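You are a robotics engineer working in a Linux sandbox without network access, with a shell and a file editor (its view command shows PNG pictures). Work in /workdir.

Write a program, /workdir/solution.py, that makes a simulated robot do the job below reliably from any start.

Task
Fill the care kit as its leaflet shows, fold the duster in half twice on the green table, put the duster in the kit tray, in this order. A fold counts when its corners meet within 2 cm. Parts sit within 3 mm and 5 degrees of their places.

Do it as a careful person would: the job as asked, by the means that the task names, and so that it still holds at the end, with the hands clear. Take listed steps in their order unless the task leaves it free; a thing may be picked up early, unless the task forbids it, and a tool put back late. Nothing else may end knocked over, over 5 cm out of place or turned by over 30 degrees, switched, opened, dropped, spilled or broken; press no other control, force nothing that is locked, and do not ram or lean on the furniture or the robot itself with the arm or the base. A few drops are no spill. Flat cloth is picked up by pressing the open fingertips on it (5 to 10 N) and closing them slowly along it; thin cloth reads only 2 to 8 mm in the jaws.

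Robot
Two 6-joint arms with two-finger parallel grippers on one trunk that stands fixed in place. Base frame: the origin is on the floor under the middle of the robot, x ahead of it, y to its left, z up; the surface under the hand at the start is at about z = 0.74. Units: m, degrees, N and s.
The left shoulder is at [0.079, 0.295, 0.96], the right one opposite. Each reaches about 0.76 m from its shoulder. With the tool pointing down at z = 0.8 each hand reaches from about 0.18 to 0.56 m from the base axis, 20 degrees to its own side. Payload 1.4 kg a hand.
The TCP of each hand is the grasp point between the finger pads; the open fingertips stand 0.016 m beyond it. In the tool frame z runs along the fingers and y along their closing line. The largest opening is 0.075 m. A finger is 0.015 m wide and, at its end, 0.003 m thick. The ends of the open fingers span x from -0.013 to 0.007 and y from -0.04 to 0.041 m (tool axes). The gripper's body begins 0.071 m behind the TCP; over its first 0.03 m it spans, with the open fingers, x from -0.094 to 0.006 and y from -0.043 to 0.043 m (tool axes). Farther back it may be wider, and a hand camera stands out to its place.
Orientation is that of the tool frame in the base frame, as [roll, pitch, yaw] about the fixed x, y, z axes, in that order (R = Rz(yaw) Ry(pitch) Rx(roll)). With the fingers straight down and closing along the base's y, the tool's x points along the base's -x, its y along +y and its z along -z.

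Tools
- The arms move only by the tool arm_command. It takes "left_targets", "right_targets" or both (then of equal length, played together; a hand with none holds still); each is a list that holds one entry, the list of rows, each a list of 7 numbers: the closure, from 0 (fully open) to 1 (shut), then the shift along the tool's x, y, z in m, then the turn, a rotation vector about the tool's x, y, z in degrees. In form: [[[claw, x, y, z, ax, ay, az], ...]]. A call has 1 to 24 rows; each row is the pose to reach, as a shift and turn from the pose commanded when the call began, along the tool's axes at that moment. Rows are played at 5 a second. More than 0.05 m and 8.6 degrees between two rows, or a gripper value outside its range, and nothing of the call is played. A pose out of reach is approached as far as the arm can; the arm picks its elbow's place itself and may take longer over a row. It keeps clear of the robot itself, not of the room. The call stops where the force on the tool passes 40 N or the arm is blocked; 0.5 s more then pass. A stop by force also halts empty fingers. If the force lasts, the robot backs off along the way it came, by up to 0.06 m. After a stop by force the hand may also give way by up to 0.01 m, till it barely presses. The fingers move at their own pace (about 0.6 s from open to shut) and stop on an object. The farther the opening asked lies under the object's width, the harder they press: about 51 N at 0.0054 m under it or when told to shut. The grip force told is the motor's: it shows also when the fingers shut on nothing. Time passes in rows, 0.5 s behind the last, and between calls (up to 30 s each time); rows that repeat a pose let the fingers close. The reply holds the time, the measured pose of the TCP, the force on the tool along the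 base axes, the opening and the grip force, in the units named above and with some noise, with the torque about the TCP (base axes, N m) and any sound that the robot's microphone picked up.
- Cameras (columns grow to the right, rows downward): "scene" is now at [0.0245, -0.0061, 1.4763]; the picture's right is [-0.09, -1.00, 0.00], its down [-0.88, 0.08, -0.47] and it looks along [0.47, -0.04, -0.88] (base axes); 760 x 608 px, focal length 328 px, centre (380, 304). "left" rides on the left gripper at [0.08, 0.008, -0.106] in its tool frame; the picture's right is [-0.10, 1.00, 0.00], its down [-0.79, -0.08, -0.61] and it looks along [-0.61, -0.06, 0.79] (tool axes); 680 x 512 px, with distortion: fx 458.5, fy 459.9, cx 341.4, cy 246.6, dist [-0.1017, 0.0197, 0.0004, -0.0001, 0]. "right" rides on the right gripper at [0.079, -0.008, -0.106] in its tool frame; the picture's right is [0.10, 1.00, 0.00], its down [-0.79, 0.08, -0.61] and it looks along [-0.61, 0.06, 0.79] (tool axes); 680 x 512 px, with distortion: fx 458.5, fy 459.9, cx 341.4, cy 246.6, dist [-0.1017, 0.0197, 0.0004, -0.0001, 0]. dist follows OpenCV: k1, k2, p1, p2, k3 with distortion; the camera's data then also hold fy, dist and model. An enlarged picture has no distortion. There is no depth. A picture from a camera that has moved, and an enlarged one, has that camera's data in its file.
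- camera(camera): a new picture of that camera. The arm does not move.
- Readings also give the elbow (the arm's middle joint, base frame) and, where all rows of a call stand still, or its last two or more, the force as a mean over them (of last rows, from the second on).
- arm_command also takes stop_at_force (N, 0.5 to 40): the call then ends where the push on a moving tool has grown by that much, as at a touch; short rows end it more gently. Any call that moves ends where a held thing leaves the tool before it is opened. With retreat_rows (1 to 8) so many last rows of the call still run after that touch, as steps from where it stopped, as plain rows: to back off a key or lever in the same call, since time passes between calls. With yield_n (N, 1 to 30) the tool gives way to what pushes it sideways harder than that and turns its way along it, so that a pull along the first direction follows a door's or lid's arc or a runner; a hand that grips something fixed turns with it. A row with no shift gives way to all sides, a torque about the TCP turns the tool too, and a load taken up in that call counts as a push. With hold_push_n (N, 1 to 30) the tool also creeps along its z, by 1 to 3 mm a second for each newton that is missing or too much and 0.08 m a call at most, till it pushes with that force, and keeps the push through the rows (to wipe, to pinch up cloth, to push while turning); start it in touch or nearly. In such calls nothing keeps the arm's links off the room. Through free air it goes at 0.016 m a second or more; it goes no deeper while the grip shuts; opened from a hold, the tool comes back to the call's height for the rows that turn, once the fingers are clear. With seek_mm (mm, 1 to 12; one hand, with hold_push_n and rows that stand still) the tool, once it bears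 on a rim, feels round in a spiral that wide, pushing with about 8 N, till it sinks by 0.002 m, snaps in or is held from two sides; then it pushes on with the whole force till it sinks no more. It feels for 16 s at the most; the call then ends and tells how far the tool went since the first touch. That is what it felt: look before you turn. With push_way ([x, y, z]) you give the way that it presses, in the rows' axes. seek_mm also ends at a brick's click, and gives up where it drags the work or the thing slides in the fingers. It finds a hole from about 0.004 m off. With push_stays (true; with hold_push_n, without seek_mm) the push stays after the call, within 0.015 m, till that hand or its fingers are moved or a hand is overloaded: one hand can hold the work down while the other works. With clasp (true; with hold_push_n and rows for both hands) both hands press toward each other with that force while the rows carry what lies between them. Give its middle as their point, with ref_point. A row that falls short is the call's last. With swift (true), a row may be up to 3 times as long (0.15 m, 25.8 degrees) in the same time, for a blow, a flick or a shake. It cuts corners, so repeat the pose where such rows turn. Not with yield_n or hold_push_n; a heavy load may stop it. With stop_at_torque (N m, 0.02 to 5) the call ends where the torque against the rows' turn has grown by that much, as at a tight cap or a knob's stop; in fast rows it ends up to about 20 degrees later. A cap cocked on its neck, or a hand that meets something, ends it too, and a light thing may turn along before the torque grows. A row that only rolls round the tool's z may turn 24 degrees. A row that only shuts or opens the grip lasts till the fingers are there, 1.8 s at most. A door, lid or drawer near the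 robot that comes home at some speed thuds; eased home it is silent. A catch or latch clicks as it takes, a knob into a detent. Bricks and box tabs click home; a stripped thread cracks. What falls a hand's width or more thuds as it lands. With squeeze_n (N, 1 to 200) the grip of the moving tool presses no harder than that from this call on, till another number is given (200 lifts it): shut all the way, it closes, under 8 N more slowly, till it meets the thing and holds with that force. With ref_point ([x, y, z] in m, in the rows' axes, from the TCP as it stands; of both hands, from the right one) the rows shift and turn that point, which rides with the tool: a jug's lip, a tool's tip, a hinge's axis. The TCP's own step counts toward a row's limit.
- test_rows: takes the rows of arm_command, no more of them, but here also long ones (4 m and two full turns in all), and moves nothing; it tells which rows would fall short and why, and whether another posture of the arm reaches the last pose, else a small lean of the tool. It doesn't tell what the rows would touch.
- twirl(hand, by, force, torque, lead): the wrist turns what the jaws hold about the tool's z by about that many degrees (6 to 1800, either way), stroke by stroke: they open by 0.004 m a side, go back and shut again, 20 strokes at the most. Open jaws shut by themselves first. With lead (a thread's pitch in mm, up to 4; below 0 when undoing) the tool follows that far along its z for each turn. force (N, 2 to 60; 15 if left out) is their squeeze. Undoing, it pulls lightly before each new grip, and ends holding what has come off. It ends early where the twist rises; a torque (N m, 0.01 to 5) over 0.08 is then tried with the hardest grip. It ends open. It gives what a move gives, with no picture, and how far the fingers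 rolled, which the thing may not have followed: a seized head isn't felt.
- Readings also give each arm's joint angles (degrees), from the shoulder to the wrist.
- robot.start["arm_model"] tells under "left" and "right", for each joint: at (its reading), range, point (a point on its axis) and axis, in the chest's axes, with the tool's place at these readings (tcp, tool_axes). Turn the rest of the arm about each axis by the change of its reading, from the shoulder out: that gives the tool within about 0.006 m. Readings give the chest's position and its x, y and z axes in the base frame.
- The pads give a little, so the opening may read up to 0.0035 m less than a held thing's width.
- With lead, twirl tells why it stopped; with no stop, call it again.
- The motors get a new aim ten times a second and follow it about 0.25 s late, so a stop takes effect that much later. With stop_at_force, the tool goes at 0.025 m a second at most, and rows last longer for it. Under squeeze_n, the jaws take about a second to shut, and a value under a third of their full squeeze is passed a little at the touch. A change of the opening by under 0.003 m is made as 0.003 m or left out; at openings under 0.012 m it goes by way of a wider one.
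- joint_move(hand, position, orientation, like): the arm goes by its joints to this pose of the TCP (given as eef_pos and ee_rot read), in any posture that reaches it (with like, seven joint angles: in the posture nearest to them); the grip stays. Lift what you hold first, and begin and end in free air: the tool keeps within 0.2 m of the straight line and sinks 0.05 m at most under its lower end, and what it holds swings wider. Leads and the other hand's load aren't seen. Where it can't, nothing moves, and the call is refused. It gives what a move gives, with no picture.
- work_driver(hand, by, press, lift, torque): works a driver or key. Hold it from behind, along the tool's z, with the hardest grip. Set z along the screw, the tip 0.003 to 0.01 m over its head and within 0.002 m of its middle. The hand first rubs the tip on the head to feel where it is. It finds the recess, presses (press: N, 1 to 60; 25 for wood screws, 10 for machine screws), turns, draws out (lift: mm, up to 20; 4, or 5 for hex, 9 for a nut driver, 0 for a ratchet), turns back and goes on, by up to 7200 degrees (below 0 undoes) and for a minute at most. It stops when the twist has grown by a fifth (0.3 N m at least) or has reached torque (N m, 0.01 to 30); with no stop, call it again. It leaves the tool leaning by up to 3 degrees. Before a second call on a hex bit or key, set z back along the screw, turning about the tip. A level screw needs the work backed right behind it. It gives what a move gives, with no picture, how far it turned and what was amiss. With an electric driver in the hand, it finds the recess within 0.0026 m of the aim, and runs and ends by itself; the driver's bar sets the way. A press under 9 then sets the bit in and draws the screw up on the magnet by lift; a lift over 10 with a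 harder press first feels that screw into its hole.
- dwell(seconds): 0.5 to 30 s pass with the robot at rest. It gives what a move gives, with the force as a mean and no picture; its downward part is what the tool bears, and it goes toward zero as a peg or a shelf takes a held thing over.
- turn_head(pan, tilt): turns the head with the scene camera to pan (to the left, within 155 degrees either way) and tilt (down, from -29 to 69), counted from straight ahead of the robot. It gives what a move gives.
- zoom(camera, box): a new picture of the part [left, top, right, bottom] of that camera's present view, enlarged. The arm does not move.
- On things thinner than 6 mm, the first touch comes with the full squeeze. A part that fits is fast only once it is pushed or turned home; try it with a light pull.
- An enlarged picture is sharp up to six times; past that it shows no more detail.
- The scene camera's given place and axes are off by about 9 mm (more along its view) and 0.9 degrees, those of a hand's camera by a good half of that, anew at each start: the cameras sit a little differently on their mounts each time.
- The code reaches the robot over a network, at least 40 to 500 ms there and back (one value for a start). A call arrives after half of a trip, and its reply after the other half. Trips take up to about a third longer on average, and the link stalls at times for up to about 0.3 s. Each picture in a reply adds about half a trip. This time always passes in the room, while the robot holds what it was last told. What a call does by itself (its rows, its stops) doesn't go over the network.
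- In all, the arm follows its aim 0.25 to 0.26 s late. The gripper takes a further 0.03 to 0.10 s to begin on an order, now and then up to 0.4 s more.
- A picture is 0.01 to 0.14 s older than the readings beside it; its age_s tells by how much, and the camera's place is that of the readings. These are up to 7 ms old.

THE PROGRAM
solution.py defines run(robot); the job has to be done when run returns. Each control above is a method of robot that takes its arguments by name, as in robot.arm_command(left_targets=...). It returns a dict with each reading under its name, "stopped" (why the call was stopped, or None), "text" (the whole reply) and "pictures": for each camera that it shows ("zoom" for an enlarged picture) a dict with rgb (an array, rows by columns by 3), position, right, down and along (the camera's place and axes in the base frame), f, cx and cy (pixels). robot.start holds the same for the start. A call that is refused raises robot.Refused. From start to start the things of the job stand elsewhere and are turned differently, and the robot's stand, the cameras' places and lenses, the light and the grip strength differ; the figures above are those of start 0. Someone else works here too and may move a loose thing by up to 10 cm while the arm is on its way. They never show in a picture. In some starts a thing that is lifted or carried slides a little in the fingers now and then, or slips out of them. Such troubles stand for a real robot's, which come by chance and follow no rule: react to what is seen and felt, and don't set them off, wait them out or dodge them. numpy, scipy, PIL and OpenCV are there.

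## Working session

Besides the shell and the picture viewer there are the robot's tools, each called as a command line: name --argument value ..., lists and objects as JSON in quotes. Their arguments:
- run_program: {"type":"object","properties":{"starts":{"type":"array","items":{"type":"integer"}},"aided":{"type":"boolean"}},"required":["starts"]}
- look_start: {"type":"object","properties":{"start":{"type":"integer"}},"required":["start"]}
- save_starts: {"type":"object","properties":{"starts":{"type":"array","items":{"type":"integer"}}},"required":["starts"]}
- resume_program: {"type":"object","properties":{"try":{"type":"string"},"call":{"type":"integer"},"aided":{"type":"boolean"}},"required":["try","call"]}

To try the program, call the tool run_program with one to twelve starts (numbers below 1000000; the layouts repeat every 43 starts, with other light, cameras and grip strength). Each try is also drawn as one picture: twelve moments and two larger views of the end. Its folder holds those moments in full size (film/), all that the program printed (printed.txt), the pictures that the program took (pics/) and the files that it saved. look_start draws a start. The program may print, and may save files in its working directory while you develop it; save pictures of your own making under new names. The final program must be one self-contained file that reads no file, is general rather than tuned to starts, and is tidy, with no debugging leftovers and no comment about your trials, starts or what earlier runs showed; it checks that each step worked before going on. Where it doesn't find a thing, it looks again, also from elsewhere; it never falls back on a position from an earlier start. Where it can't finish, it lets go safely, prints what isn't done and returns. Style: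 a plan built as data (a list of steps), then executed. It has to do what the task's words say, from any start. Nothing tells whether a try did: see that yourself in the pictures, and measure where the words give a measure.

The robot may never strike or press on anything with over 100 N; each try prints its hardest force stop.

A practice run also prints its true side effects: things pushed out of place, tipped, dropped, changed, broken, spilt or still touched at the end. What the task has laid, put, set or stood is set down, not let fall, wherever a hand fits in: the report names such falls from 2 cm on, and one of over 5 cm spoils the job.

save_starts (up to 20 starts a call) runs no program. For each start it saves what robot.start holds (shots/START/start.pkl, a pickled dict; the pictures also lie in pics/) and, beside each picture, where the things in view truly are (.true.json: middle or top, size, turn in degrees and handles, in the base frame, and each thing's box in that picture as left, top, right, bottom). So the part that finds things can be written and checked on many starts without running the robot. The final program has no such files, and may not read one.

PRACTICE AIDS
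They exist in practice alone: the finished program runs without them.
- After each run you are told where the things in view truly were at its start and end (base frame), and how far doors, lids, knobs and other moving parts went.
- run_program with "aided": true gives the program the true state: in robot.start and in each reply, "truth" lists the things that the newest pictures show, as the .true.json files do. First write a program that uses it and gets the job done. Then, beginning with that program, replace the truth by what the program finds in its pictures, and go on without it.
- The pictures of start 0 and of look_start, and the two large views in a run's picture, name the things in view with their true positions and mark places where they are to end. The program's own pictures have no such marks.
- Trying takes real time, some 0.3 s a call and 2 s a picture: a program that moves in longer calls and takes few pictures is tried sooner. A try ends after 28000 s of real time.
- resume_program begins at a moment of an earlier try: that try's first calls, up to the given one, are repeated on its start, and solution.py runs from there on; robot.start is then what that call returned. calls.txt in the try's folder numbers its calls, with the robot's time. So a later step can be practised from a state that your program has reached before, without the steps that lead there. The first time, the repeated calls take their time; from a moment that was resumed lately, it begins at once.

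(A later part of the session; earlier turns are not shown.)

```bash
cd /workdir && cat dev/xe.py dev/xf.py dev/xg.py dev/xi.py dev/x20.py; cat mk.sh v.sh
```

```text
CLAMP=np.array([-.003,0,.016])
def spin3(c,offset=15,r=.10,force=3,stretch=.002,rows=22,dy=.05,gx=.185):
    M,u,K=rect(c); u=u*np.sign(u[1]); h=bearing(u); G=np.array([c.table[0]-.308+gx,max(0.,c.table[1]+dy),TABLE_Z])
    def at(k): return {a:M+(G-M)*np.clip(2*k-1,0,1)+a.side*dirv(h*(1-k)+offset)*(r+stretch*k) for a in c.arms}
    def path(k):
        P={}
        for a,p in at(k).items():
            head=.45*a.heading_to(p)-.55*90*a.side
            P[a]=next((q for q in (tip_pose(p,head,l) for l in range(22,50)) if a.reaches(q,.02)),tip_pose(p,head,50))
        return P
    P=path(0); c.grip(c.arms,0)
    for a,p in P.items(): c.travel(a,p.shifted(UP*.03),height=.84)
    c.move({a:[p.shifted(UP*.006)] for a,p in P.items()},step=.01); pw=np.mean([a.reading.axes.T@-UP for a in P],0).tolist()
    c.grip(list(P),0,7,hold_push_n=force,push_way=pw); dz={a:(a.pose.outward(TIP)-P[a].outward(TIP))[2] for a in P}
    W=[path(k) for k in np.linspace(0,1,rows+1)[1:]]; W+=W[-1:]*2
    c.play({a:[(a.aim(w[a].shifted(UP*dz[a])),0) for w in W] for a in P},limp=True,hold_push_n=force,push_way=pw)
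    c.move({a:[a.pose.shifted(UP*.04)] for a in P},step=.01); clear(c,list(P))
    C=cloth(c,'turned'); print('GAPS',mm(C[0]-C[3])[:2],mm(C[1]-C[2])[:2],'angle',round(bearing(C[0]+C[3]-C[1]-C[2])),'len',mm(norm(C[1]-C[0]))); return C,np.array([0,1.,0])
def scoop_axes(u,theta): return turned(np.cross(u,UP)*np.radians(theta))@attitude(bearing(u)-90,0)
def arch(c,poses,widths,force=9,slow=2):
    arms=list(poses)
    for a,p in poses.items(): c.grip([a],widths[a][0]); c.travel(a,p.shifted(-p.axes[:,2]*.04),height=.84)
    low={a:p.shifted(UP*.009) for a,p in poses.items()}
    c.move({a:[p] for a,p in low.items()},step=.01); c.settle(low)
    way=np.mean([a.reading.axes.T@-UP for a in poses],0).tolist(); off=lambda:[mm(a.pose.outward(TIP)-p.outward(TIP)) for a,p in poses.items()]
    c.play({a:[(a.reading,a.opening)]*6 for a in arms},hold_push_n=force,push_way=way); A=off()
    n=int(min(w0-w1 for w0,w1 in widths.values())/.0032)
    c.play({a:[(a.reading,x) for x in np.repeat(np.linspace(*widths[a],n+1)[1:],slow).tolist()+[widths[a][1]]] for a in arms},limp=True,hold_push_n=force,push_way=way)
    print(' pressed',A,'ridge',off(),[a.width for a in arms]); return {a:a.pose.outward(TIP) for a in arms}
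def scoop(c,a,E,u,theta=42,w=.05,depth=.022,floor=TABLE_Z):
    c.move({a:[a.pose.shifted(UP*.012),a.pose.shifted(UP*.05-u*.02)]},step=.008,limp=True); c.grip([a],w)
    P=placing(CLAMP,at_height(E+u*depth,floor+.0015+(w/2+.0035)*np.sin(np.radians(theta))),scoop_axes(u,theta)); out=P.shifted(-u*.028)
    c.move({a:[out.shifted(UP*.035),out.shifted(UP*.003)]},step=.02); c.settle({a:out},tries=2); cloth(c,'mouth',E,.12); c.from_hand(a)
    c.move({a:[P]},step=.006); c.settle({a:P},tries=1); print(' in',mm(a.pose.at-P.at),c.stopped); c.from_hand(a)
    c.grip([a],0,8,limp=True); c.grip([a],0,2,limp=True); print(' scooped',a.width,mm(a.pose.at-P.at)); c.from_hand(a); return P
def fold3(c,C,way,theta=42,stroke=.028,tilt=20,force=9,depth=.022,z=.008,drag=.012,L=.165,lean=18,w0=.075):
    M,u,t0,t1=strip_frame(c,way); n=np.cross(UP,u); R,Lf=c.right,c.left; h=bearing(u)
    print(' truth mid off',mm([((C[0]+C[1])/2-M)@n,((C[2]+C[3])/2-M)@n]))
    got=arch(c,{R:tip_pose(M+u*(t0+.016),h,lean+8),Lf:tip_pose(M+u*(t1-.025),h+180,lean+8)},{R:(w0,w0-stroke),Lf:(.037,0)},force)
    D=cloth(c,'arched'); print(' gath',mm([[abs((D[i]-C[i])@n) for i in(0,1)],[abs((D[i]-C[i])@n) for i in(3,2)]]))
    E=got[R]-u*.016; P=scoop(c,R,E,u,theta,depth=depth); D=cloth(c,'scooped')
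    tips={R:P.outward(CLAMP),Lf:Lf.pose.outward(TIP)}; half=norm(flat(tips[R]-tips[Lf]))/2; M=at_height((tips[R]+tips[Lf])/2,TABLE_Z)
    way=np.array([-1.,0,0]); end=np.array([max(.42,c.table[0]-.308+.11)-.08,M[1],TABLE_Z+z]); top=end-way*(L+drag)+UP*(.175-z)
    track=[(M+UP*.025,h,0),((M+UP*.175)*.7+top*.3,h,tilt*.5),(top,90,tilt*.7),((top+end-way*drag)/2,90,tilt*.8),(end-way*drag+UP*drag*.3,90,tilt),(end,90,tilt)]
    W=[];I=[]
    for i,(m,hh,t) in enumerate(track):
        d=dirv(hh)
        for t in np.arange(t,50,3):
            T=turned(np.cross(UP,dirv(hh+90))*np.radians(t))
            Q={R:placing(CLAMP,m-d*half+UP*(.01 if i<4 else .003),T@scoop_axes(d,theta)),Lf:placing(TIP,m+d*half,T@attitude(hh+180,lean+8))}
            if min(a.leeway(p) for a,p in Q.items())>.012: break
        W.append(Q); I.append((round(t),[round(room(c,a,p)*1e3) for a,p in Q.items()]))
    print(' plan',I)
    follow(c,W[:3],step=.02); print(' up',[a.width for a in c.arms],c.stopped,(cloth(c,'f2 up')[:,2]*1e3-740).round())
    follow(c,W[3:],step=.012); C=cloth(c,'f2 laid',end-way*.08,.16); print(' laid SPREAD',spread(C),mm((C-C.mean(0))[:,:2]))
    unscoop(c,R,u,Lf); clear(c,c.arms); C=cloth(c,'fold2',end-way*.08,.14); print('SPREAD',spread(C),mm((C-C.mean(0))[:,:2])); return C
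def unscoop(c,a,u,other=None,w=.014):
    cl=a.pose.axes[:,1]*np.sign(a.pose.axes[2,1]); P=a.pose.shifted(cl*w*.35)
    c.play({a:[(a.aim(a.pose.toward(P,k)),w*k) for k in(.33,.66,1,1)]},limp=True)
    c.move({a:[P.shifted(-u*d+UP*e) for d,e in((.02,.004),(.04,.012),(.05,.04))]},step=.006,limp=True)
    if other: let_go(c,[other],np.array([-1.,0,0]),.016)
def carry3(c,frac=.5,theta=42,stroke=.028,force=11,depth=.022,H=.13):
    a=c.right; c.survey_duster(); K=duster_corners(c.rim); e=unit(flat(K[2]-K[1])); u=np.cross(UP,e); h=bearing(u)
    E=at_height(K[1]+(K[2]-K[1])*frac,TABLE_Z); t0,t1=ends(c.rim,E+u*.08,u); E=E+u*(.08+t0); mid=at_height(K.mean(0),TABLE_Z); C=cloth(c,'before',mid,.14)
    got=arch(c,{a:tip_pose(E+u*.02,h,20)},{a:(.075,.075-stroke)},force); D=cloth(c,'arched4',mid,.14); print(' gath4',mm((D-C)@e))
    E=got[a]-u*.02; P=scoop(c,a,E,u,theta,depth=depth); report(c,'scooped4',mid,.14)
    tray=np.array([c.table[0]-.146,c.table[1]-.266,.745]); here=P.outward(CLAMP); Y=np.array([0,1.,0]); end=tray+[(frac-.5)*.16,-.08+depth,.012]; A=scoop_axes(Y,theta)
    def pose(p):
        return next((q for q in (placing(CLAMP,p,turned([0,-np.radians(t),0])@A) for t in range(0,45,3)) if a.reaches(q,.012)),placing(CLAMP,p,A))
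    over=at_height(end+Y*.15,.745+H+.03)
    W=[pose(p) for p in (at_height(here+Y*.03,.80),at_height(here+Y*.07,over[2]),over,at_height(end+Y*.13,.745+.135),at_height(end+Y*.07,.745+.075),end+Y*.012+UP*.004,end)]
    print(' room',[round(a.leeway(p)*1e3) for p in W]); c.move({a:W[:3]},step=.012,limp=True); report(c,'hang',tray+Y*.05,.2); c.move({a:W[3:]},step=.008,limp=True); report(c,'laid',tray,.16)
    unscoop(c,a,Y); c.park(a); C=report(c,'END',tray,.16); print(' intray',mm(C.mean(0)-tray))
def scoop(c,a,E,u,theta=52,w=.03,reach=.02,floor=TABLE_Z,gap=.0,peek=True,rise=.004):
    c.grip([a],w); th=np.radians(theta)
    P=placing(CLAMP,at_height(E+u*(reach+w/2*np.cos(th)),floor+gap+(w/2+.0035)*np.sin(th)),scoop_axes(u*-a.side,theta*-a.side)); out=P.shifted(-u*(reach+.012))
    if norm(a.pose.at-P.at)>.12: c.travel(a,out.shifted(UP*.035),height=.84)
    c.move({a:[out.shifted(UP*.035),out.shifted(UP*.003)]},step=.02); c.settle({a:out},tries=2)
    c.move({a:[P,P]},step=.006); print(' in',mm(a.pose.at-P.at),c.stopped); peek and c.from_hand(a,(130,60,550,376))
    Q=P.shifted(UP*rise); c.play({a:[(a.aim(P.toward(Q,min(1,2*k))),w*(1-k)) for k in np.linspace(0,1,8)[1:]]+[(a.aim(Q),0)]*2},limp=True); print(' scooped',a.width,mm(a.pose.at-Q.at)); return a.pose
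def rise_off(c,a,u): c.move({a:[a.pose.shifted(UP*.012),a.pose.shifted(UP*.05-u*.02)]},step=.008,limp=True)
def fold4(c,theta=52,stroke=.024,tilt=20,force=12,reach=.02,z=.008,drag=.06,L=.165,lean=16,w0=.075,ia=.022,ic=.028,left='scoop',pull=.01,off=0.,top_z=.175,w=.03,dzr=.01,rl=.012):
    C=cloth(c,'turned'); M,u,t0,t1=strip_frame(c,np.array([0,1.,0])); n=np.cross(UP,u); R,Lf=c.right,c.left; h=bearing(u); M=M-n*off
    got=arch(c,{R:tip_pose(M+u*(t0+ia),h,lean)},{R:(w0,w0-stroke)},force); rise_off(c,R,u)
    D=cloth(c,'arched'); print(' gath',mm([[abs((D[i]-C[i])@n) for i in(0,1)],[abs((D[i]-C[i])@n) for i in(3,2)]]))
    P=scoop(c,R,got[R]-u*ia,u,theta,w,reach)
    if left=='pinch': arch(c,{Lf:tip_pose(M+u*(t1-ic),h+180,lean)},{Lf:(.037,0)},force)
    else: PL=scoop(c,Lf,M+u*t1,-u,theta,.04,rl)
    D=cloth(c,'scooped',M,.18)
    tips={R:P.outward(CLAMP),Lf:Lf.pose.outward(TIP) if left=='pinch' else PL.outward(CLAMP)}; half=norm(flat(tips[R]-tips[Lf]))/2; M=at_height((tips[R]+tips[Lf])/2,TABLE_Z); print(' half',mm(half))
    way=np.array([-1.,0,0]); end=np.array([max(.30,c.table[0]-.308+.04),M[1],TABLE_Z+z]); top=end-way*(L+drag)+UP*(top_z-z)
    track=[(M+UP*.03,h,0),((M+UP*top_z)*.7+top*.3,h,tilt*.5),(top,90,tilt*.7),((top+end-way*.02)/2-UP*drag*.2,90,tilt*.8),(end-way*.02+UP*.006,90,tilt),(end,90,tilt)]
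    W=[];I=[]
    for i,(m,hh,t) in enumerate(track):
        d=dirv(hh)*(half+pull*(1 if i else .5)); up=UP*(dzr if i<4 else .003); th=theta if i<4 else 42
        for t in np.arange(t,50,3):
            T=turned(np.cross(UP,dirv(hh+90))*np.radians(t))
            Q={R:placing(CLAMP,m-d+up,T@scoop_axes(unit(d),th)),Lf:placing(TIP,m+d,T@attitude(hh+180,lean)) if left=='pinch' else placing(CLAMP,m+d+up,T@scoop_axes(unit(d),-th))}
            if min(a.leeway(p) for a,p in Q.items())>.012: break
        W.append(Q); I.append((round(t),[round(room(c,a,p)*1e3) for a,p in Q.items()]))
    print(' plan',I)
    follow(c,W[:2],step=.02); c.call('dwell',seconds=.5); cloth(c,'f2 up',M+UP*.08,.18); follow(c,W[2:3],step=.02); follow(c,W[3:4],step=.012); cloth(c,'f2 half',M,.18)
    follow(c,W[4:],step=.012); C=cloth(c,'f2 laid',end-way*.08,.16); print(' laid SPREAD',spread(C),mm((C-C.mean(0))[:,:2]))
    unscoop(c,R,u,Lf if left=='pinch' else None); left=='pinch' or unscoop(c,Lf,-u)
    clear(c,c.arms); C=cloth(c,'fold2',end-way*.08,.14); print('SPREAD',spread(C),mm((C-C.mean(0))[:,:2])); return C
def stage1(robot):
    s=layout(robot); c=setup(robot); facing1(c,tilt=30,sign=-1,inset=.025,lean=16,pull=.004,drag=.04,x=.175); spin3(c); return c,[0,8,30,26,20,28].index(s)
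Y=np.array([0,1.,0]); XX=np.array([1.,0,0])
def edge_axes(d,theta,cam):
    """tool pointing along the level direction d, theta from the vertical, jaws over each other, camera toward cam."""
    z=d*np.sin(np.radians(theta))-UP*np.cos(np.radians(theta)); x=np.cross(UP,d); x=x*np.sign(x@cam); return np.stack([x,np.cross(z,x),z],1)
def s_track(Lh=.303,over=.0):
    up=[(.0,.03,0),(.02,.08,.45),(.04,.15,1),(.03,.24,1),(0,Lh+.015,1)]
    down=[(.03,Lh-.008,1),(.11,Lh-.10,1),(.185+over,Lh-.198,.9),(.13,.095,.7),(.09,.075,.5),(.05,.045,.3),(.03,.025,.1),(.02,.016,0)]
    return up,down
def scoop_in(c,a,E,u,A,theta,w,reach,slide=np.zeros(3),rise=.004,floor=TABLE_Z,peek=True,ride=.002):
    c.grip([a],w); th=np.radians(theta); d=unit(flat(A[:,2]))
    P=placing(CLAMP,at_height(E+u*reach+d*w/2*np.cos(th),floor+(w/2+.0035)*np.sin(th)),A); out=P.shifted(-u*(reach+.012))
    if norm(a.pose.at-P.at)>.12: c.travel(a,out.shifted(UP*.035),height=.84)
    c.move({a:[out.shifted(UP*.045),out.shifted(UP*.003)]},step=.02); c.settle({a:out},tries=2)
    c.move({a:[P,P]},step=.006); print(' in',mm(a.pose.at-P.at),c.stopped); peek and c.from_hand(a,(130,60,550,376))
    if norm(slide)>0: P=P.shifted(slide+UP*ride); c.move({a:[P,P]},step=.005); print(' slid',mm(a.pose.at-P.at)); peek and c.from_hand(a,(130,60,550,376))
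    Q=P.shifted(UP*rise); c.play({a:[(a.aim(P.toward(Q,min(1,2*k))),w*(1-k)) for k in np.linspace(0,1,8)[1:]]+[(a.aim(Q),0)]*2},limp=True); print(' scooped',a.width,mm(a.pose.at-Q.at)); return a.pose
def s_poses(c,mode,tau,theta,m,half,share,u=Y):
    P={}; s=-1 if mode=='F' else 1
    for a in c.arms:
        A=edge_axes(about_z(tau*a.side)@(-u*a.side),theta,XX if mode=='D' else -XX)
        H=attitude(-80*a.side,66) if mode=='D' else turned(Y*s*np.radians(80))@A
        opts=[placing(CLAMP,m+u*a.side*half,Pose(m,A).toward(Pose(m,H),k).axes) for k in np.arange(share,-.31,-.05)]
        P[a]=next((p for p in opts if room(c,a,p)>.012),max(opts,key=lambda p:room(c,a,p)))
    return P
def fold5(c,mode='N',tau=0,theta=52,stroke=.022,force=12,reach=.02,w=.03,rl=.012,slide=.022,ie=.047,il=.025,pull=.008,over=0.,ride=.002,ia=.022):
    s=-1 if mode=='F' else 1; held,free=((1,2),(0,3))[::s]
    C=cloth(c,'turned'); R,Lf=c.right,c.left; c.survey_duster(); K=duster_corners(c.rim); K=K[np.argsort(K[:,0]*s)]; near=K[:2][np.argsort(K[:2,1])]; n=unit(flat(K[2:].mean(0)-near.mean(0))); u=np.cross(UP,n)*s; h=bearing(u)
    O,Cl=(at_height(p,TABLE_Z) for p in near); print(' corner err',[mm(O-C[i])[:2] for i in held])
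    at=O+n*ie+u*ia; got=arch(c,{R:next(p for p in (tip_pose(at,h-t,l) for t,l in((0,16),(10,20),(15,26),(20,30),(25,34),(30,38))) if R.reaches(p))},{R:(.075,.075-stroke)},force); rise_off(c,R,u)
    D=cloth(c,'arched',O+u*.06,.12); print(' gath',mm([(D[i]-C[i])@n for i in held]))
    A={a:edge_axes(about_z(tau*a.side)@(-u*a.side),theta,XX if mode=='D' else -XX) for a in c.arms}
    P=scoop_in(c,R,got[R]-u*ia,u,A[R],theta,w,reach,-n*slide,ride=ride)
    PL=scoop_in(c,Lf,Cl+n*il,-u,A[Lf],theta,.04,rl)
    D=cloth(c,'scooped',O+u*.07,.12)
    tips={R:P.outward(CLAMP),Lf:PL.outward(CLAMP)}; half=norm(flat(tips[R]-tips[Lf]))/2; M=at_height((tips[R]+tips[Lf])/2,TABLE_Z); print(' half',mm(half),'flap',[mm(D[i]-tips[R]) for i in held])
    X=.535 if s<0 else .33; poses=lambda x,z,k:s_poses(c,mode,tau,theta,np.array([X+x*s,M[1],TABLE_Z+z]),half+pull,k); mid=np.array([X+.08*s,M[1],TABLE_Z])
    up,down=s_track(over=over); W=[poses(*t) for t in up]; W[0]=s_poses(c,mode,tau,theta,M+UP*.03,half+pull/2,0,u); V=[poses(*t) for t in down]
    print(' plan',[min(round(room(c,a,p)*1e3) for a,p in Q.items()) for Q in W+V])
    follow(c,W,step=.025); c.call('dwell',seconds=.5); cloth(c,'f2 up',mid+UP*.2,.22); print(' w',R.width,Lf.width)
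    follow(c,V[:3],step=.015); D=cloth(c,'f2 half',mid+UP*.05,.18)
    follow(c,V[3:6],step=.012); D=cloth(c,'f2 near',mid,.14)
    miss=flat(D[list(free)].mean(0)-(V[-1][R].outward(CLAMP)+D[list(held)].mean(0)-R.pose.outward(CLAMP))); print(' miss',mm(miss)); miss=np.clip(miss,-.04,.04)
    follow(c,[{a:p.shifted(miss) for a,p in Q.items()} for Q in V[6:]],step=.008); C=cloth(c,'f2 laid',mid,.14); print(' laid SPREAD',spread(C),mm((C-C.mean(0))[:,:2]))
    unscoop(c,R,Y); unscoop(c,Lf,-Y)
    clear(c,c.arms); C=cloth(c,'fold2',mid,.14); print('SPREAD',spread(C),mm((C-C.mean(0))[:,:2])); return C
def enter(c,a,E,u,theta,w,reach,gap=.0005,floor=TABLE_Z):
    c.grip([a],w); th=np.radians(theta); A=edge_axes(u,theta,-XX)
    P=placing(CLAMP,at_height(E+u*(reach+w/2*np.cos(th)),floor+gap+(w/2+.0035)*np.sin(th)),A); out=P.shifted(-u*(reach+.012))
    if norm(a.pose.at-P.at)>.12: c.travel(a,out.shifted(UP*.035),height=.84)
    c.move({a:[out.shifted(UP*.035),out.shifted(UP*.003)]},step=.02); c.settle({a:out},tries=2)
    c.move({a:[P,P]},step=.006); print(' in',mm(a.pose.at-P.at),c.stopped and c.stopped[:40]); return P
def clamp(c,P,rise=.004):
    c.play({a:[(a.aim(p.toward(p.shifted(UP*rise),min(1,2*k))),a.opening*(1-k)) for k in np.linspace(0,1,8)[1:]]+[(a.aim(p.shifted(UP*rise)),0)]*2 for a,p in P.items()},limp=True)
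def shake(c,P,amp=.04,n=4):
    rows={a:[(a.aim(p.shifted(UP*amp*k)),a.opening) for k in (1,0)*n+(0,)] for a,p in P.items()}; c.play(rows,limp=True)
def fold7(c,theta=49,stroke=.022,tilt=25,force=12,reach=.024,z=.008,drag=.04,L=.165,lean=16,ia=.022,ic=.018,left='scoop',right='scoop',pull=.01,off=0.,top_z=.175,w=.03,rl=.014,tent=.03,both=False,shk=0,wl=.075):
    C=cloth(c,'turned'); M,u,t0,t1=strip_frame(c,Y); n=np.cross(UP,u); R,Lf=c.right,c.left; h=bearing(u); M=M-n*off; mode={R:right,Lf:left}
    P={R:tip_pose(M+u*(t0+ia),h,lean)}; W={R:(.075,.075-stroke if right=='scoop' else 0)}
    if left=='pinch': PL={Lf:tip_pose(M+u*(t1-ic),h+180,lean)}
    got=arch(c,P,W,force,slow=2 if right=='scoop' else 1); G={}
    if right=='scoop': rise_off(c,R,u); G[R]=enter(c,R,got[R]-u*ia,u,theta,w,reach)
    if left=='pinch': arch(c,PL,{Lf:(wl,0)},force,slow=1)
    else: G[Lf]=enter(c,Lf,M+u*t1,-u,theta,.034,rl)
    if Lf in G and not both: clamp(c,{Lf:G.pop(Lf)})
    if G:
        up={a:(G[a] if a in G else a.pose).shifted(UP*tent) for a in c.arms}; c.move({a:[p] for a,p in up.items()},step=.006,limp=True); c.from_hand(R,(130,60,550,376))
        clamp(c,{a:up[a].shifted(-unit(flat(up[a].axes[:,2]))*.003) for a in G},0)
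    D=cloth(c,'held',M,.18); print(' w',R.width,Lf.width)
    pt={a:CLAMP if mode[a]=='scoop' else TIP for a in c.arms}; tips={a:a.pose.outward(pt[a]) for a in c.arms}; half=norm(flat(tips[R]-tips[Lf]))/2; M=at_height((tips[R]+tips[Lf])/2,TABLE_Z); print(' half',mm(half))
    way=-XX; end=np.array([.35,M[1],TABLE_Z+z]); top=end-way*(L+drag)+UP*(top_z-z)
    track=[(M+UP*.06,h,0),(M+UP*top_z,90,0),(top,90,tilt*.7),((top+end-way*.02)/2-UP*drag*.2,90,tilt*.8),(end-way*.02+UP*.006,90,tilt),(end,90,tilt)]
    W=[]
    for i,(m,hh,t) in enumerate(track):
        d=dirv(hh)*(half+pull*(1 if i else .5)); up=UP*(.01 if i<4 else .003); th=theta if i<4 else 42
        for t in np.arange(t,50,3):
            T=turned(np.cross(UP,dirv(hh+90))*np.radians(t))
            Q={a:placing(CLAMP,m+d*a.side+up,T@scoop_axes(unit(d),-th*a.side)) if mode[a]=='scoop' else placing(TIP,m+d*a.side,T@attitude(hh+90+90*a.side,lean)) for a in c.arms}
            if min(a.leeway(p) for a,p in Q.items())>.012: break
        W.append(Q)
    follow(c,W[:2],step=.02); c.call('dwell',seconds=1); D=cloth(c,'f2 up',M+UP*.08,.16); print(' long',mm([D[3,2]-D[0,2],D[2,2]-D[1,2]]))
    if shk: shake(c,W[1],shk); c.call('dwell',seconds=1); D=cloth(c,'shaken',M+UP*.08,.16); print(' long',mm([D[3,2]-D[0,2],D[2,2]-D[1,2]]))
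    c.from_hand(R); c.from_hand(Lf)
    follow(c,W[2:3],step=.02); follow(c,W[3:],step=.012); C=cloth(c,'f2 laid',end-way*.08,.16)
    for a in c.arms: unscoop(c,a,-u*a.side) if mode[a]=='scoop' else let_go(c,[a],way,.018)
    clear(c,c.arms); C=cloth(c,'fold2',end-way*.08,.14); print('SPREAD',spread(C),mm((C-C.mean(0))[:,:2])); return C
def experiment(robot):
    c,i=stage1(robot)
    J=[dict(shk=.04),dict(both=True,tent=.05,shk=.04),dict(left='pinch',shk=.04),dict(left='pinch',ic=.01,wl=.06,stroke=.016),dict(left='pinch',right='pinch',ic=.012,shk=.04,pull=.004),dict(rl=.026,reach=.032,pull=.018,stroke=.028)][i]; print('VAR',J)
    fold7(c,**J); dump(c,'fold2')
#!/bin/sh
cd /workdir; cat src/*.py dev/devx.py "$@" > solution.py; python3 -m py_compile solution.py
#!/bin/sh
# v.sh run from-pattern drop-pattern
for d in /workdir/runs/$1_start*; do echo "== ${d##*start}"; sed -n "/$2/,\$p" $d/log.txt | grep -v "^real\|^DUMP${3:+\\|$3}" | cut -c1-200; grep -h "out of reach\|stopped in" $d/replies.txt | grep -v "left the tool" | cut -c1-130 | head -3; done; date
```

```bash
cd /workdir && cat src/c_view.py src/d_things.py src/g_cell.py
```

```text
# ---------------------------------------------------------------- pictures

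class View:
    """A picture and its camera. The columns of `axes` are right, down and along.

    `tones` holds log brightness and the log ratios of red and of blue to green, less the colour cast.
    """

    def __init__(self, picture, cast=(0.0, 0.0)):
        self.rgb = np.asarray(picture["rgb"], np.float32)
        self.eye = np.array(picture["position"], float)
        self.axes = Rotation.from_matrix(np.array([picture[k] for k in ("right", "down", "along")]).T).as_matrix()
        self.focal = np.array([picture["f"], picture.get("fy", picture["f"])])
        self.centre = np.array([picture["cx"], picture["cy"]]) - 0.5
        self.lens = np.array(picture.get("dist", (0.0, 0.0)), float)[:2]
        self.size = np.array(self.rgb.shape[1::-1])
        self.smooth = cv2.GaussianBlur(self.rgb, (0, 0), 0.9)
        red, green, blue = np.log(cv2.GaussianBlur(self.rgb, (0, 0), 1.2) + 8).transpose(2, 0, 1)
        self.tones = np.dstack([green, red - green - cast[0], blue - green - cast[1]]).astype(np.float32)

    def placed(self, eye, axes):
        view = object.__new__(View)
        view.__dict__.update(self.__dict__, eye=eye, axes=axes)
        return view

    def nudged(self, x):
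        """The same picture, its camera shifted and turned along its own axes."""
        return self.placed(self.eye + self.axes @ x[:3], self.axes @ turned(x[3:6]))

    def bend(self, n):
        r2 = np.minimum((n * n).sum(-1, keepdims=True), 2.0)
        return 1 + self.lens[0] * r2 + self.lens[1] * r2 * r2

    def project(self, points):
        v = (np.asarray(points) - self.eye) @ self.axes
        n = v[..., :2] / np.maximum(v[..., 2:], 1e-3)
        return n * self.bend(n) * self.focal + self.centre

    def ray(self, pixels):
        n = seen = (np.asarray(pixels, float) - self.centre) / self.focal
        for _ in range(6):
            n = seen / self.bend(n)
        return np.concatenate([n, np.ones_like(n[..., :1])], -1) @ self.axes.T

    def on_plane(self, pixels, z):
        ray = self.ray(pixels)
        return self.eye + ray * (z - self.eye[2]) / np.minimum(ray[..., 2:], -1e-3)

    def shows(self, pixels, margin=2):
        return ((pixels >= margin) & (pixels < self.size - 1 - margin)).all(-1)

    def pixels_per_mm(self, point):
        return self.focal[0] * 1e-3 / ((point - self.eye) @ self.axes[:, 2])

    def normals(self, points, tangents):
        """Where edge points appear, and the direction across the edge there."""
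        pixels = self.project(points)
        along = unit(self.project(points + tangents * 1e-4) - pixels)
        return pixels, np.stack([-along[:, 1], along[:, 0]], 1)


def sample(image, pixels):
    """The image's values at a two-dimensional array of pixels."""
    pixels = np.clip(pixels, -1, 4000).astype(np.float32)
    parts = [cv2.remap(image, pixels[i:i + 30000], None, cv2.INTER_LINEAR, borderMode=cv2.BORDER_REPLICATE)
             for i in range(0, len(pixels), 30000)]
    return np.concatenate(parts).reshape(*pixels.shape[:2], -1)


def largest_patch(mask):
    count, labels, stats, _ = cv2.connectedComponentsWithStats(mask.astype(np.uint8))
    return labels == 1 + stats[1:, cv2.CC_STAT_AREA].argmax() if count > 1 else np.zeros(mask.shape, bool)


def border(mask):
    """The pixels round a mask's largest patch, in order."""
    contours = cv2.findContours(mask.astype(np.uint8), cv2.RETR_EXTERNAL, cv2.CHAIN_APPROX_NONE)[0]
    return max(contours, key=cv2.contourArea)[:, 0].astype(float) if contours else np.zeros((0, 2))


Edges = namedtuple("Edges", "index pixels normals")


def find_edges(view, points, tangents, reach, image=None, free=None):
    """For each point of a model edge, the strongest edge in the picture within `reach` pixels across it."""
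    image = view.smooth if image is None else image
    pixels, normals = view.normals(points, tangents)
    offsets = np.arange(-reach - 0.5, reach + 0.6, 0.5)
    profile = sample(image, pixels[:, None] + normals[:, None] * offsets[:, None])
    slope = norm(profile[:, 2:] - profile[:, :-2])
    peak = np.clip(slope.argmax(1), 1, slope.shape[1] - 2)
    before, top, after = (slope[np.arange(len(peak)), peak + k] for k in (-1, 0, 1))
    offset = offsets[peak + 1] + 0.25 * (before - after) / np.minimum(before - 2 * top + after, -1e-6)
    good = (top >= before) & (top >= after) & (top > 1.5) & view.shows(pixels, reach + 1)
    if free is not None:
        good &= sample(free, pixels[:, None])[:, 0, 0] > 0.5
    return Edges(np.flatnonzero(good), (pixels + normals * offset[:, None])[good], normals[good])


def misfit(view, points, edges):
    """How many pixels the model's points lie off the edges found for them."""
    return ((view.project(points[edges.index]) - edges.pixels) * edges.normals).sum(1)


def best_shift(view, points, tangents, reach, image=None, free=None):
    """The shift in pixels that lays a model's edges best on the picture's."""
    image = view.smooth if image is None else image
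    pixels, normals = view.normals(points, tangents)
    step = max(1.5, reach / 25)
    image = cv2.GaussianBlur(image, (0, 0), step / 1.5)
    steps = np.arange(-reach, reach + 0.1, step)
    shifts = np.stack(np.meshgrid(steps, steps), -1).reshape(-1, 1, 2)
    at = pixels + shifts
    across = norm(sample(image, at + normals * step) - sample(image, at - normals * step))
    along = norm(sample(image, at + normals[:, ::-1] * (step, -step)) - sample(image, at - normals[:, ::-1] * (step, -step)))
    worth = (across - along) / (across + along + 12) * view.shows(at)
    if free is not None:
        worth *= sample(free, at)[..., 0]
    return shifts[worth.sum(1).argmax(), 0]


# ---------------------------------------------------------------- table and duster

TABLE_SIZE = np.array([0.616, 0.897])
TABLE_TONE = np.array([-0.12, -0.12])
DUSTER_SIDE = 0.323
DUSTER_Z = TABLE_Z + 0.001


def colour_cast(view):
    """The camera's colour cast, judged by the green table top."""
    pixels = np.stack(np.meshgrid(*(np.arange(0, n, 4) for n in view.size)), -1)
    level, red, blue = view.tones[::4, ::4].transpose(2, 0, 1)
    spot = view.on_plane(pixels, TABLE_Z)
    table = ((np.abs(spot[..., 0] - 0.53) < 0.3) & (np.abs(spot[..., 1]) < 0.55) & (level > 4.2)
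             & (np.abs(red + blue + 0.26) < 0.09) & (np.abs(red - blue - 0.03) < 0.25))
    if table.sum() < 50:
        return np.zeros(2)
    return np.array([np.median(red[table]), np.median(blue[table])]) - TABLE_TONE


def greenness(view):
    """About 1 on the green table, lit or in shadow, and 0 on everything else."""
    red, blue = view.tones[..., 1], view.tones[..., 2]
    return np.clip((-red - blue - 0.09) / 0.1, 0, 1) * np.clip((0.22 - red + blue) / 0.1, 0, 1)


def yellowness(view):
    """About 1 on the yellow duster and 0 on the table, the tray and the robot."""
    red, blue = view.tones[..., 1], view.tones[..., 2]
    return np.clip((-blue - 0.27) / 0.14, 0, 1) * np.clip((-red - blue - 0.27) / 0.1, 0, 1)


def table_corners(place):
    signs = np.array([[-1, 1], [-1, -1], [1, -1], [1, 1]])
    corners = np.c_[signs * TABLE_SIZE / 2, np.zeros(4)] @ about_z(np.degrees(place[2])).T
    return corners + (place[0], place[1], TABLE_Z)


def table_edges(place, near_side=True):
    c = table_corners(place)
    return joined([segment(c[i], c[(i + 1) % 4], 80) for i in range(0 if near_side else 1, 4)])


def find_table(view):
    """The table's middle and turn, roughly, or None."""
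    cell, best = 0.005, (0.25, None)
    inner, outer = (np.round((TABLE_SIZE + grown) / cell / 2).astype(int) * 2 for grown in (0.0, 0.06))
    band = np.pad(np.pad(np.zeros(inner - 12), 6, constant_values=1), 6, constant_values=-1).astype(np.float32)
    grid = np.stack(np.meshgrid(np.arange(-0.1, 1.3, cell), np.arange(-0.9, 0.9, cell), [TABLE_Z], indexing="ij"), -1)[:, :, 0]
    for turn in range(-20, 21, 2):
        spots = grid @ about_z(turn).T
        score = cv2.matchTemplate(sample(greenness(view), view.project(spots))[..., 0], band, cv2.TM_CCORR)
        score /= (band > 0).sum()
        if score.max() > best[0]:
            row, column = np.array(np.unravel_index(score.argmax(), score.shape)) + outer // 2
            best = score.max(), np.r_[spots[row, column, :2], np.radians(turn)]
    return best[1]


def fit_table(wide, close, place):
    """Lays the table's rim on its pictures. Returns the table's place and the scene camera's mounting error.

    The robot's stand may hide the near side, so that side counts only at the end, and only where it agrees.
    """
    mean = np.r_[np.zeros(6), place]
    sigma = np.r_[0.005, 0.005, 0.009, [0.009] * 3, 0.1, 0.1, 0.1]
    x, green = mean, {id(view): greenness(view) for view in [wide] + close}
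    for views, reach, near_side in (([wide], 9, False), ([wide], 4, False), (close, 6, False), (close, 3, False),
                                    (close, 5, True), (close, 3, True)):
        points, tangents = table_edges(x[6:], near_side)
        seen = []
        for view in views:
            edges = find_edges(view.nudged(x), points, tangents, reach, green[id(view)] * 100)
            sides = edges.pixels[:, None] + edges.normals[:, None] * np.array([-7, -4, 4, 7])[:, None]
            across = sample(green[id(view)], sides)[..., 0] if len(sides) else np.zeros((0, 4))
            clean = (across[:, :2].min(1) > 0.7) & (across[:, 2:].max(1) < 0.4)
            seen.append((view, Edges(*(part[clean] for part in edges))))

        def residuals(x):
            points = table_edges(x[6:], near_side)[0]
            return np.concatenate([misfit(view.nudged(x), points, edges) for view, edges in seen])

        x = solve(residuals, x, mean, sigma, reach / 3)[0]
    return x[6:], x[:6], int((np.abs(residuals(x)) < 1).sum())


def duster_rim(view, z=DUSTER_Z):
    """The duster's outline on the table, anticlockwise with a point every 4 mm, or None."""
    mask = cv2.morphologyEx((yellowness(view) > 0.5).astype(np.uint8), cv2.MORPH_OPEN, np.ones((3, 3)))
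    pixels = border(mask)
    if len(pixels) < 100:
        return None
    points = ndimage.gaussian_filter1d(view.on_plane(pixels, z), 2, axis=0, mode="wrap")
    way = np.r_[0, np.cumsum(norm(np.diff(points, axis=0)))]
    points = np.stack([np.interp(np.arange(0, way[-1], 0.004), way, c) for c in points.T], 1)
    tangents = unit(np.roll(points, -1, 0) - np.roll(points, 1, 0))
    edges = find_edges(view, points, tangents, 3)
    points[edges.index] = view.on_plane(edges.pixels, z)
    return points, tangents



def duster_corners(rim):
    """The four corners on an outline: near left, near right, far right, far left."""
    points = rim[0]
    turn = (cv2.minAreaRect((points[:, :2] * 1000).astype(np.float32))[2] + 45) % 90 - 45
    corners = []
    for way in (135, 225, 315, 45):
        tip = (points @ about_z(turn + way)[:, 0]).argmax()
        sides = [points[(tip + sign * np.arange(2, 7)) % len(points), :2] for sign in (-1, 1)]
        normals = np.array([np.linalg.svd(side - side.mean(0))[2][1] for side in sides])
        offsets = [normal @ (side.mean(0) - points[tip, :2]) for normal, side in zip(normals, sides)]
        step = np.linalg.lstsq(normals, offsets, rcond=0.3)[0]
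        corners.append(points[tip] + np.r_[step, 0.0] * (norm(step) < 0.006))
    return np.array(corners)


def fingertip_pixels(view, expected):
    """Where the two dark fingertips end in a picture that has the duster behind them, or None."""
    level, tips = view.smooth.max(2), []
    for column, row in expected.astype(int):
        left, top = max(column - 110, 0), max(row - 110, 0)
        window = level[top:row + 130, left:column + 110]
        dark, light = np.percentile(window, 3), np.median(window[:40])
        rows, columns = np.nonzero(largest_patch(window < (2 * dark + light) / 3))
        if light < 1.7 * dark or len(rows) < 500 or rows.min() < 5:
            return None
        tips.append([left + columns[rows <= rows.min() + 4].mean(), top + rows.min() - 1.0])
    return np.array(tips)


def contrast(view):
    """The picture as colour more than brightness, so that shadows count for little."""
    return view.tones * np.float32([25, 150, 150])


def fit_edges(view, prior, edges, free, least=40):
    """The nudge that lays known edges on a picture and its covariance, or None if too few of them match."""
    colours = contrast(view)
    wander = view.focal[0] * np.sqrt(np.trace(prior[3:, 3:]) + np.trace(prior[:3, :3]) / 0.3 ** 2)
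    x = np.zeros(6)
    if wander > 15:
        shift = best_shift(view, *edges, min(3 * wander, 90), colours, free)
        x[3:5] = shift[::-1] * (1, -1) / view.focal
    for reach in [r for r in (20, 13, 9) if r < 2 * wander] + [6, 4, 3]:
        found = find_edges(view.nudged(x), *edges, reach, colours if reach > 4 else None, free)
        x, spread = solve(lambda x: misfit(view.nudged(x), edges[0], found), x, np.zeros(6), prior, reach / 3)
    matching = (np.abs(misfit(view.nudged(x), edges[0], found)) < 1.2).sum()
    if matching < max(least, 0.6 * len(found.index)):
        return None
    return x, np.linalg.inv((np.linalg.inv(spread) + 7 * np.linalg.inv(prior)) / 8)


# ---------------------------------------------------------------- the workplace

HEAD_TILT = 54
# Where each hand looks at the duster from: ahead and outward of its middle, height, turn and lean.
SIGHTS = ((-0.10, 0.04, 0.97, 0, 0), (-0.03, 0.0, 0.93, 35, 10), (-0.14, 0.10, 0.89, 0, 28), (0.03, 0.10, 0.90, -30, 20),
          (0.08, 0.03, 0.88, 0, 30), (-0.06, -0.10, 0.88, 0, 14), (-0.10, 0.02, 0.88, -35, 4))


class Cell(Body):
    """The robot with what it knows of its table."""

    def __init__(self, robot):
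        super().__init__(robot)
        self.head = self.table = self.rim = None
        self.mount, self.casts = np.zeros(6), {}

    def from_head(self, at=None, half_width=0.28):
        """A picture from the head, whole or enlarged about a point."""
        box = None
        if at is not None:
            half = np.array([1.0, 0.8]) * half_width * 1000 * self.head.pixels_per_mm(at)
            middle = np.clip(self.head.project(at), half, self.head.size - half)
            box = np.r_[middle - half, middle + half]
        return View(self.picture("scene", box), self.casts["scene"]).nudged(self.mount)

    def from_hand(self, arm, box=None):
        """A picture from a hand, in the place that its readings give."""
        return View(self.picture(arm.name, box), self.casts.get(arm.name, (0.0, 0.0)))

    def survey_table(self):
        for arm in self.arms:
            self.park(arm)
        for pan, tilt in ((0, HEAD_TILT), (0, HEAD_TILT + 8), (10, HEAD_TILT), (-10, HEAD_TILT)):
            self.call("turn_head", pan=pan, tilt=tilt)
            picture = self.picture("scene")
            self.casts["scene"] = colour_cast(View(picture))
            self.head, self.mount = View(picture, self.casts["scene"]), np.zeros(6)
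            place = find_table(self.head)
            if place is None:
                continue
            close = [self.from_head(at_height(place, TABLE_Z) + (x, y, 0)) for x in (-0.16, 0.16) for y in (0.25, -0.25)]
            self.table, self.mount, matching = fit_table(self.head, close, place)
            if matching > 120:
                self.head = self.head.nudged(self.mount)
                return
        raise Trouble("the green table was not found")

    def survey_duster(self):
        rim = duster_rim(self.from_head())
        if rim is None:
            raise Trouble("the duster was not found")
        self.rim = duster_rim(self.from_head(rim[0].mean(0), 0.27))

    def landmarks(self):
        points, tangents = table_edges(self.table)
        open_side = (points[:, 0] < self.table[0]) | (points[:, 1] > self.table[1] + 0.2)
        return joined([self.rim, (points[open_side], tangents[open_side])])

    def sight(self, arm):
        """A picture from a hand, from which its arm learns where it truly is. None if nothing known is in it."""
        return arm.learn(self.from_hand(arm),
                         lambda view, prior: fit_edges(view, prior, self.landmarks(), arm.free_of_hand(view)))

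    def find_fingertips(self, arm):
        middle = self.rim[0].mean(0)
        for height, back in ((0.88, 0.08), (0.91, 0.1), (0.86, 0.04)):
            self.travel(arm, leaning(arm, np.zeros(3), at_height(middle - back * unit(flat(middle - arm.base)), height)))
            view = self.from_hand(arm, (150, 66, 530, 352))
            pixels = fingertip_pixels(view, view.project(arm.reading.outward(TIP_CORNERS)))
            if pixels is not None:
                return arm.learn_tips(view, pixels)
        raise Trouble(f"the {arm.name} fingertips could not be made out")

    def calibrate(self, arm):
        self.grip([arm], WIDEST)
        self.find_fingertips(arm)
        middle, seen = flat(self.rim[0].mean(0)), 0
        for ahead, outward, height, turn, lean in SIGHTS:
            pose = leaning(arm, np.zeros(3), middle + (ahead, outward * arm.side, height), turn * arm.side, lean)
            if pose is not None:
                self.travel(arm, pose)
                seen += self.sight(arm) is not None
        self.park(arm)
        if seen < 4:
            raise Trouble(f"the {arm.name} hand's camera did not recognise the table")
```

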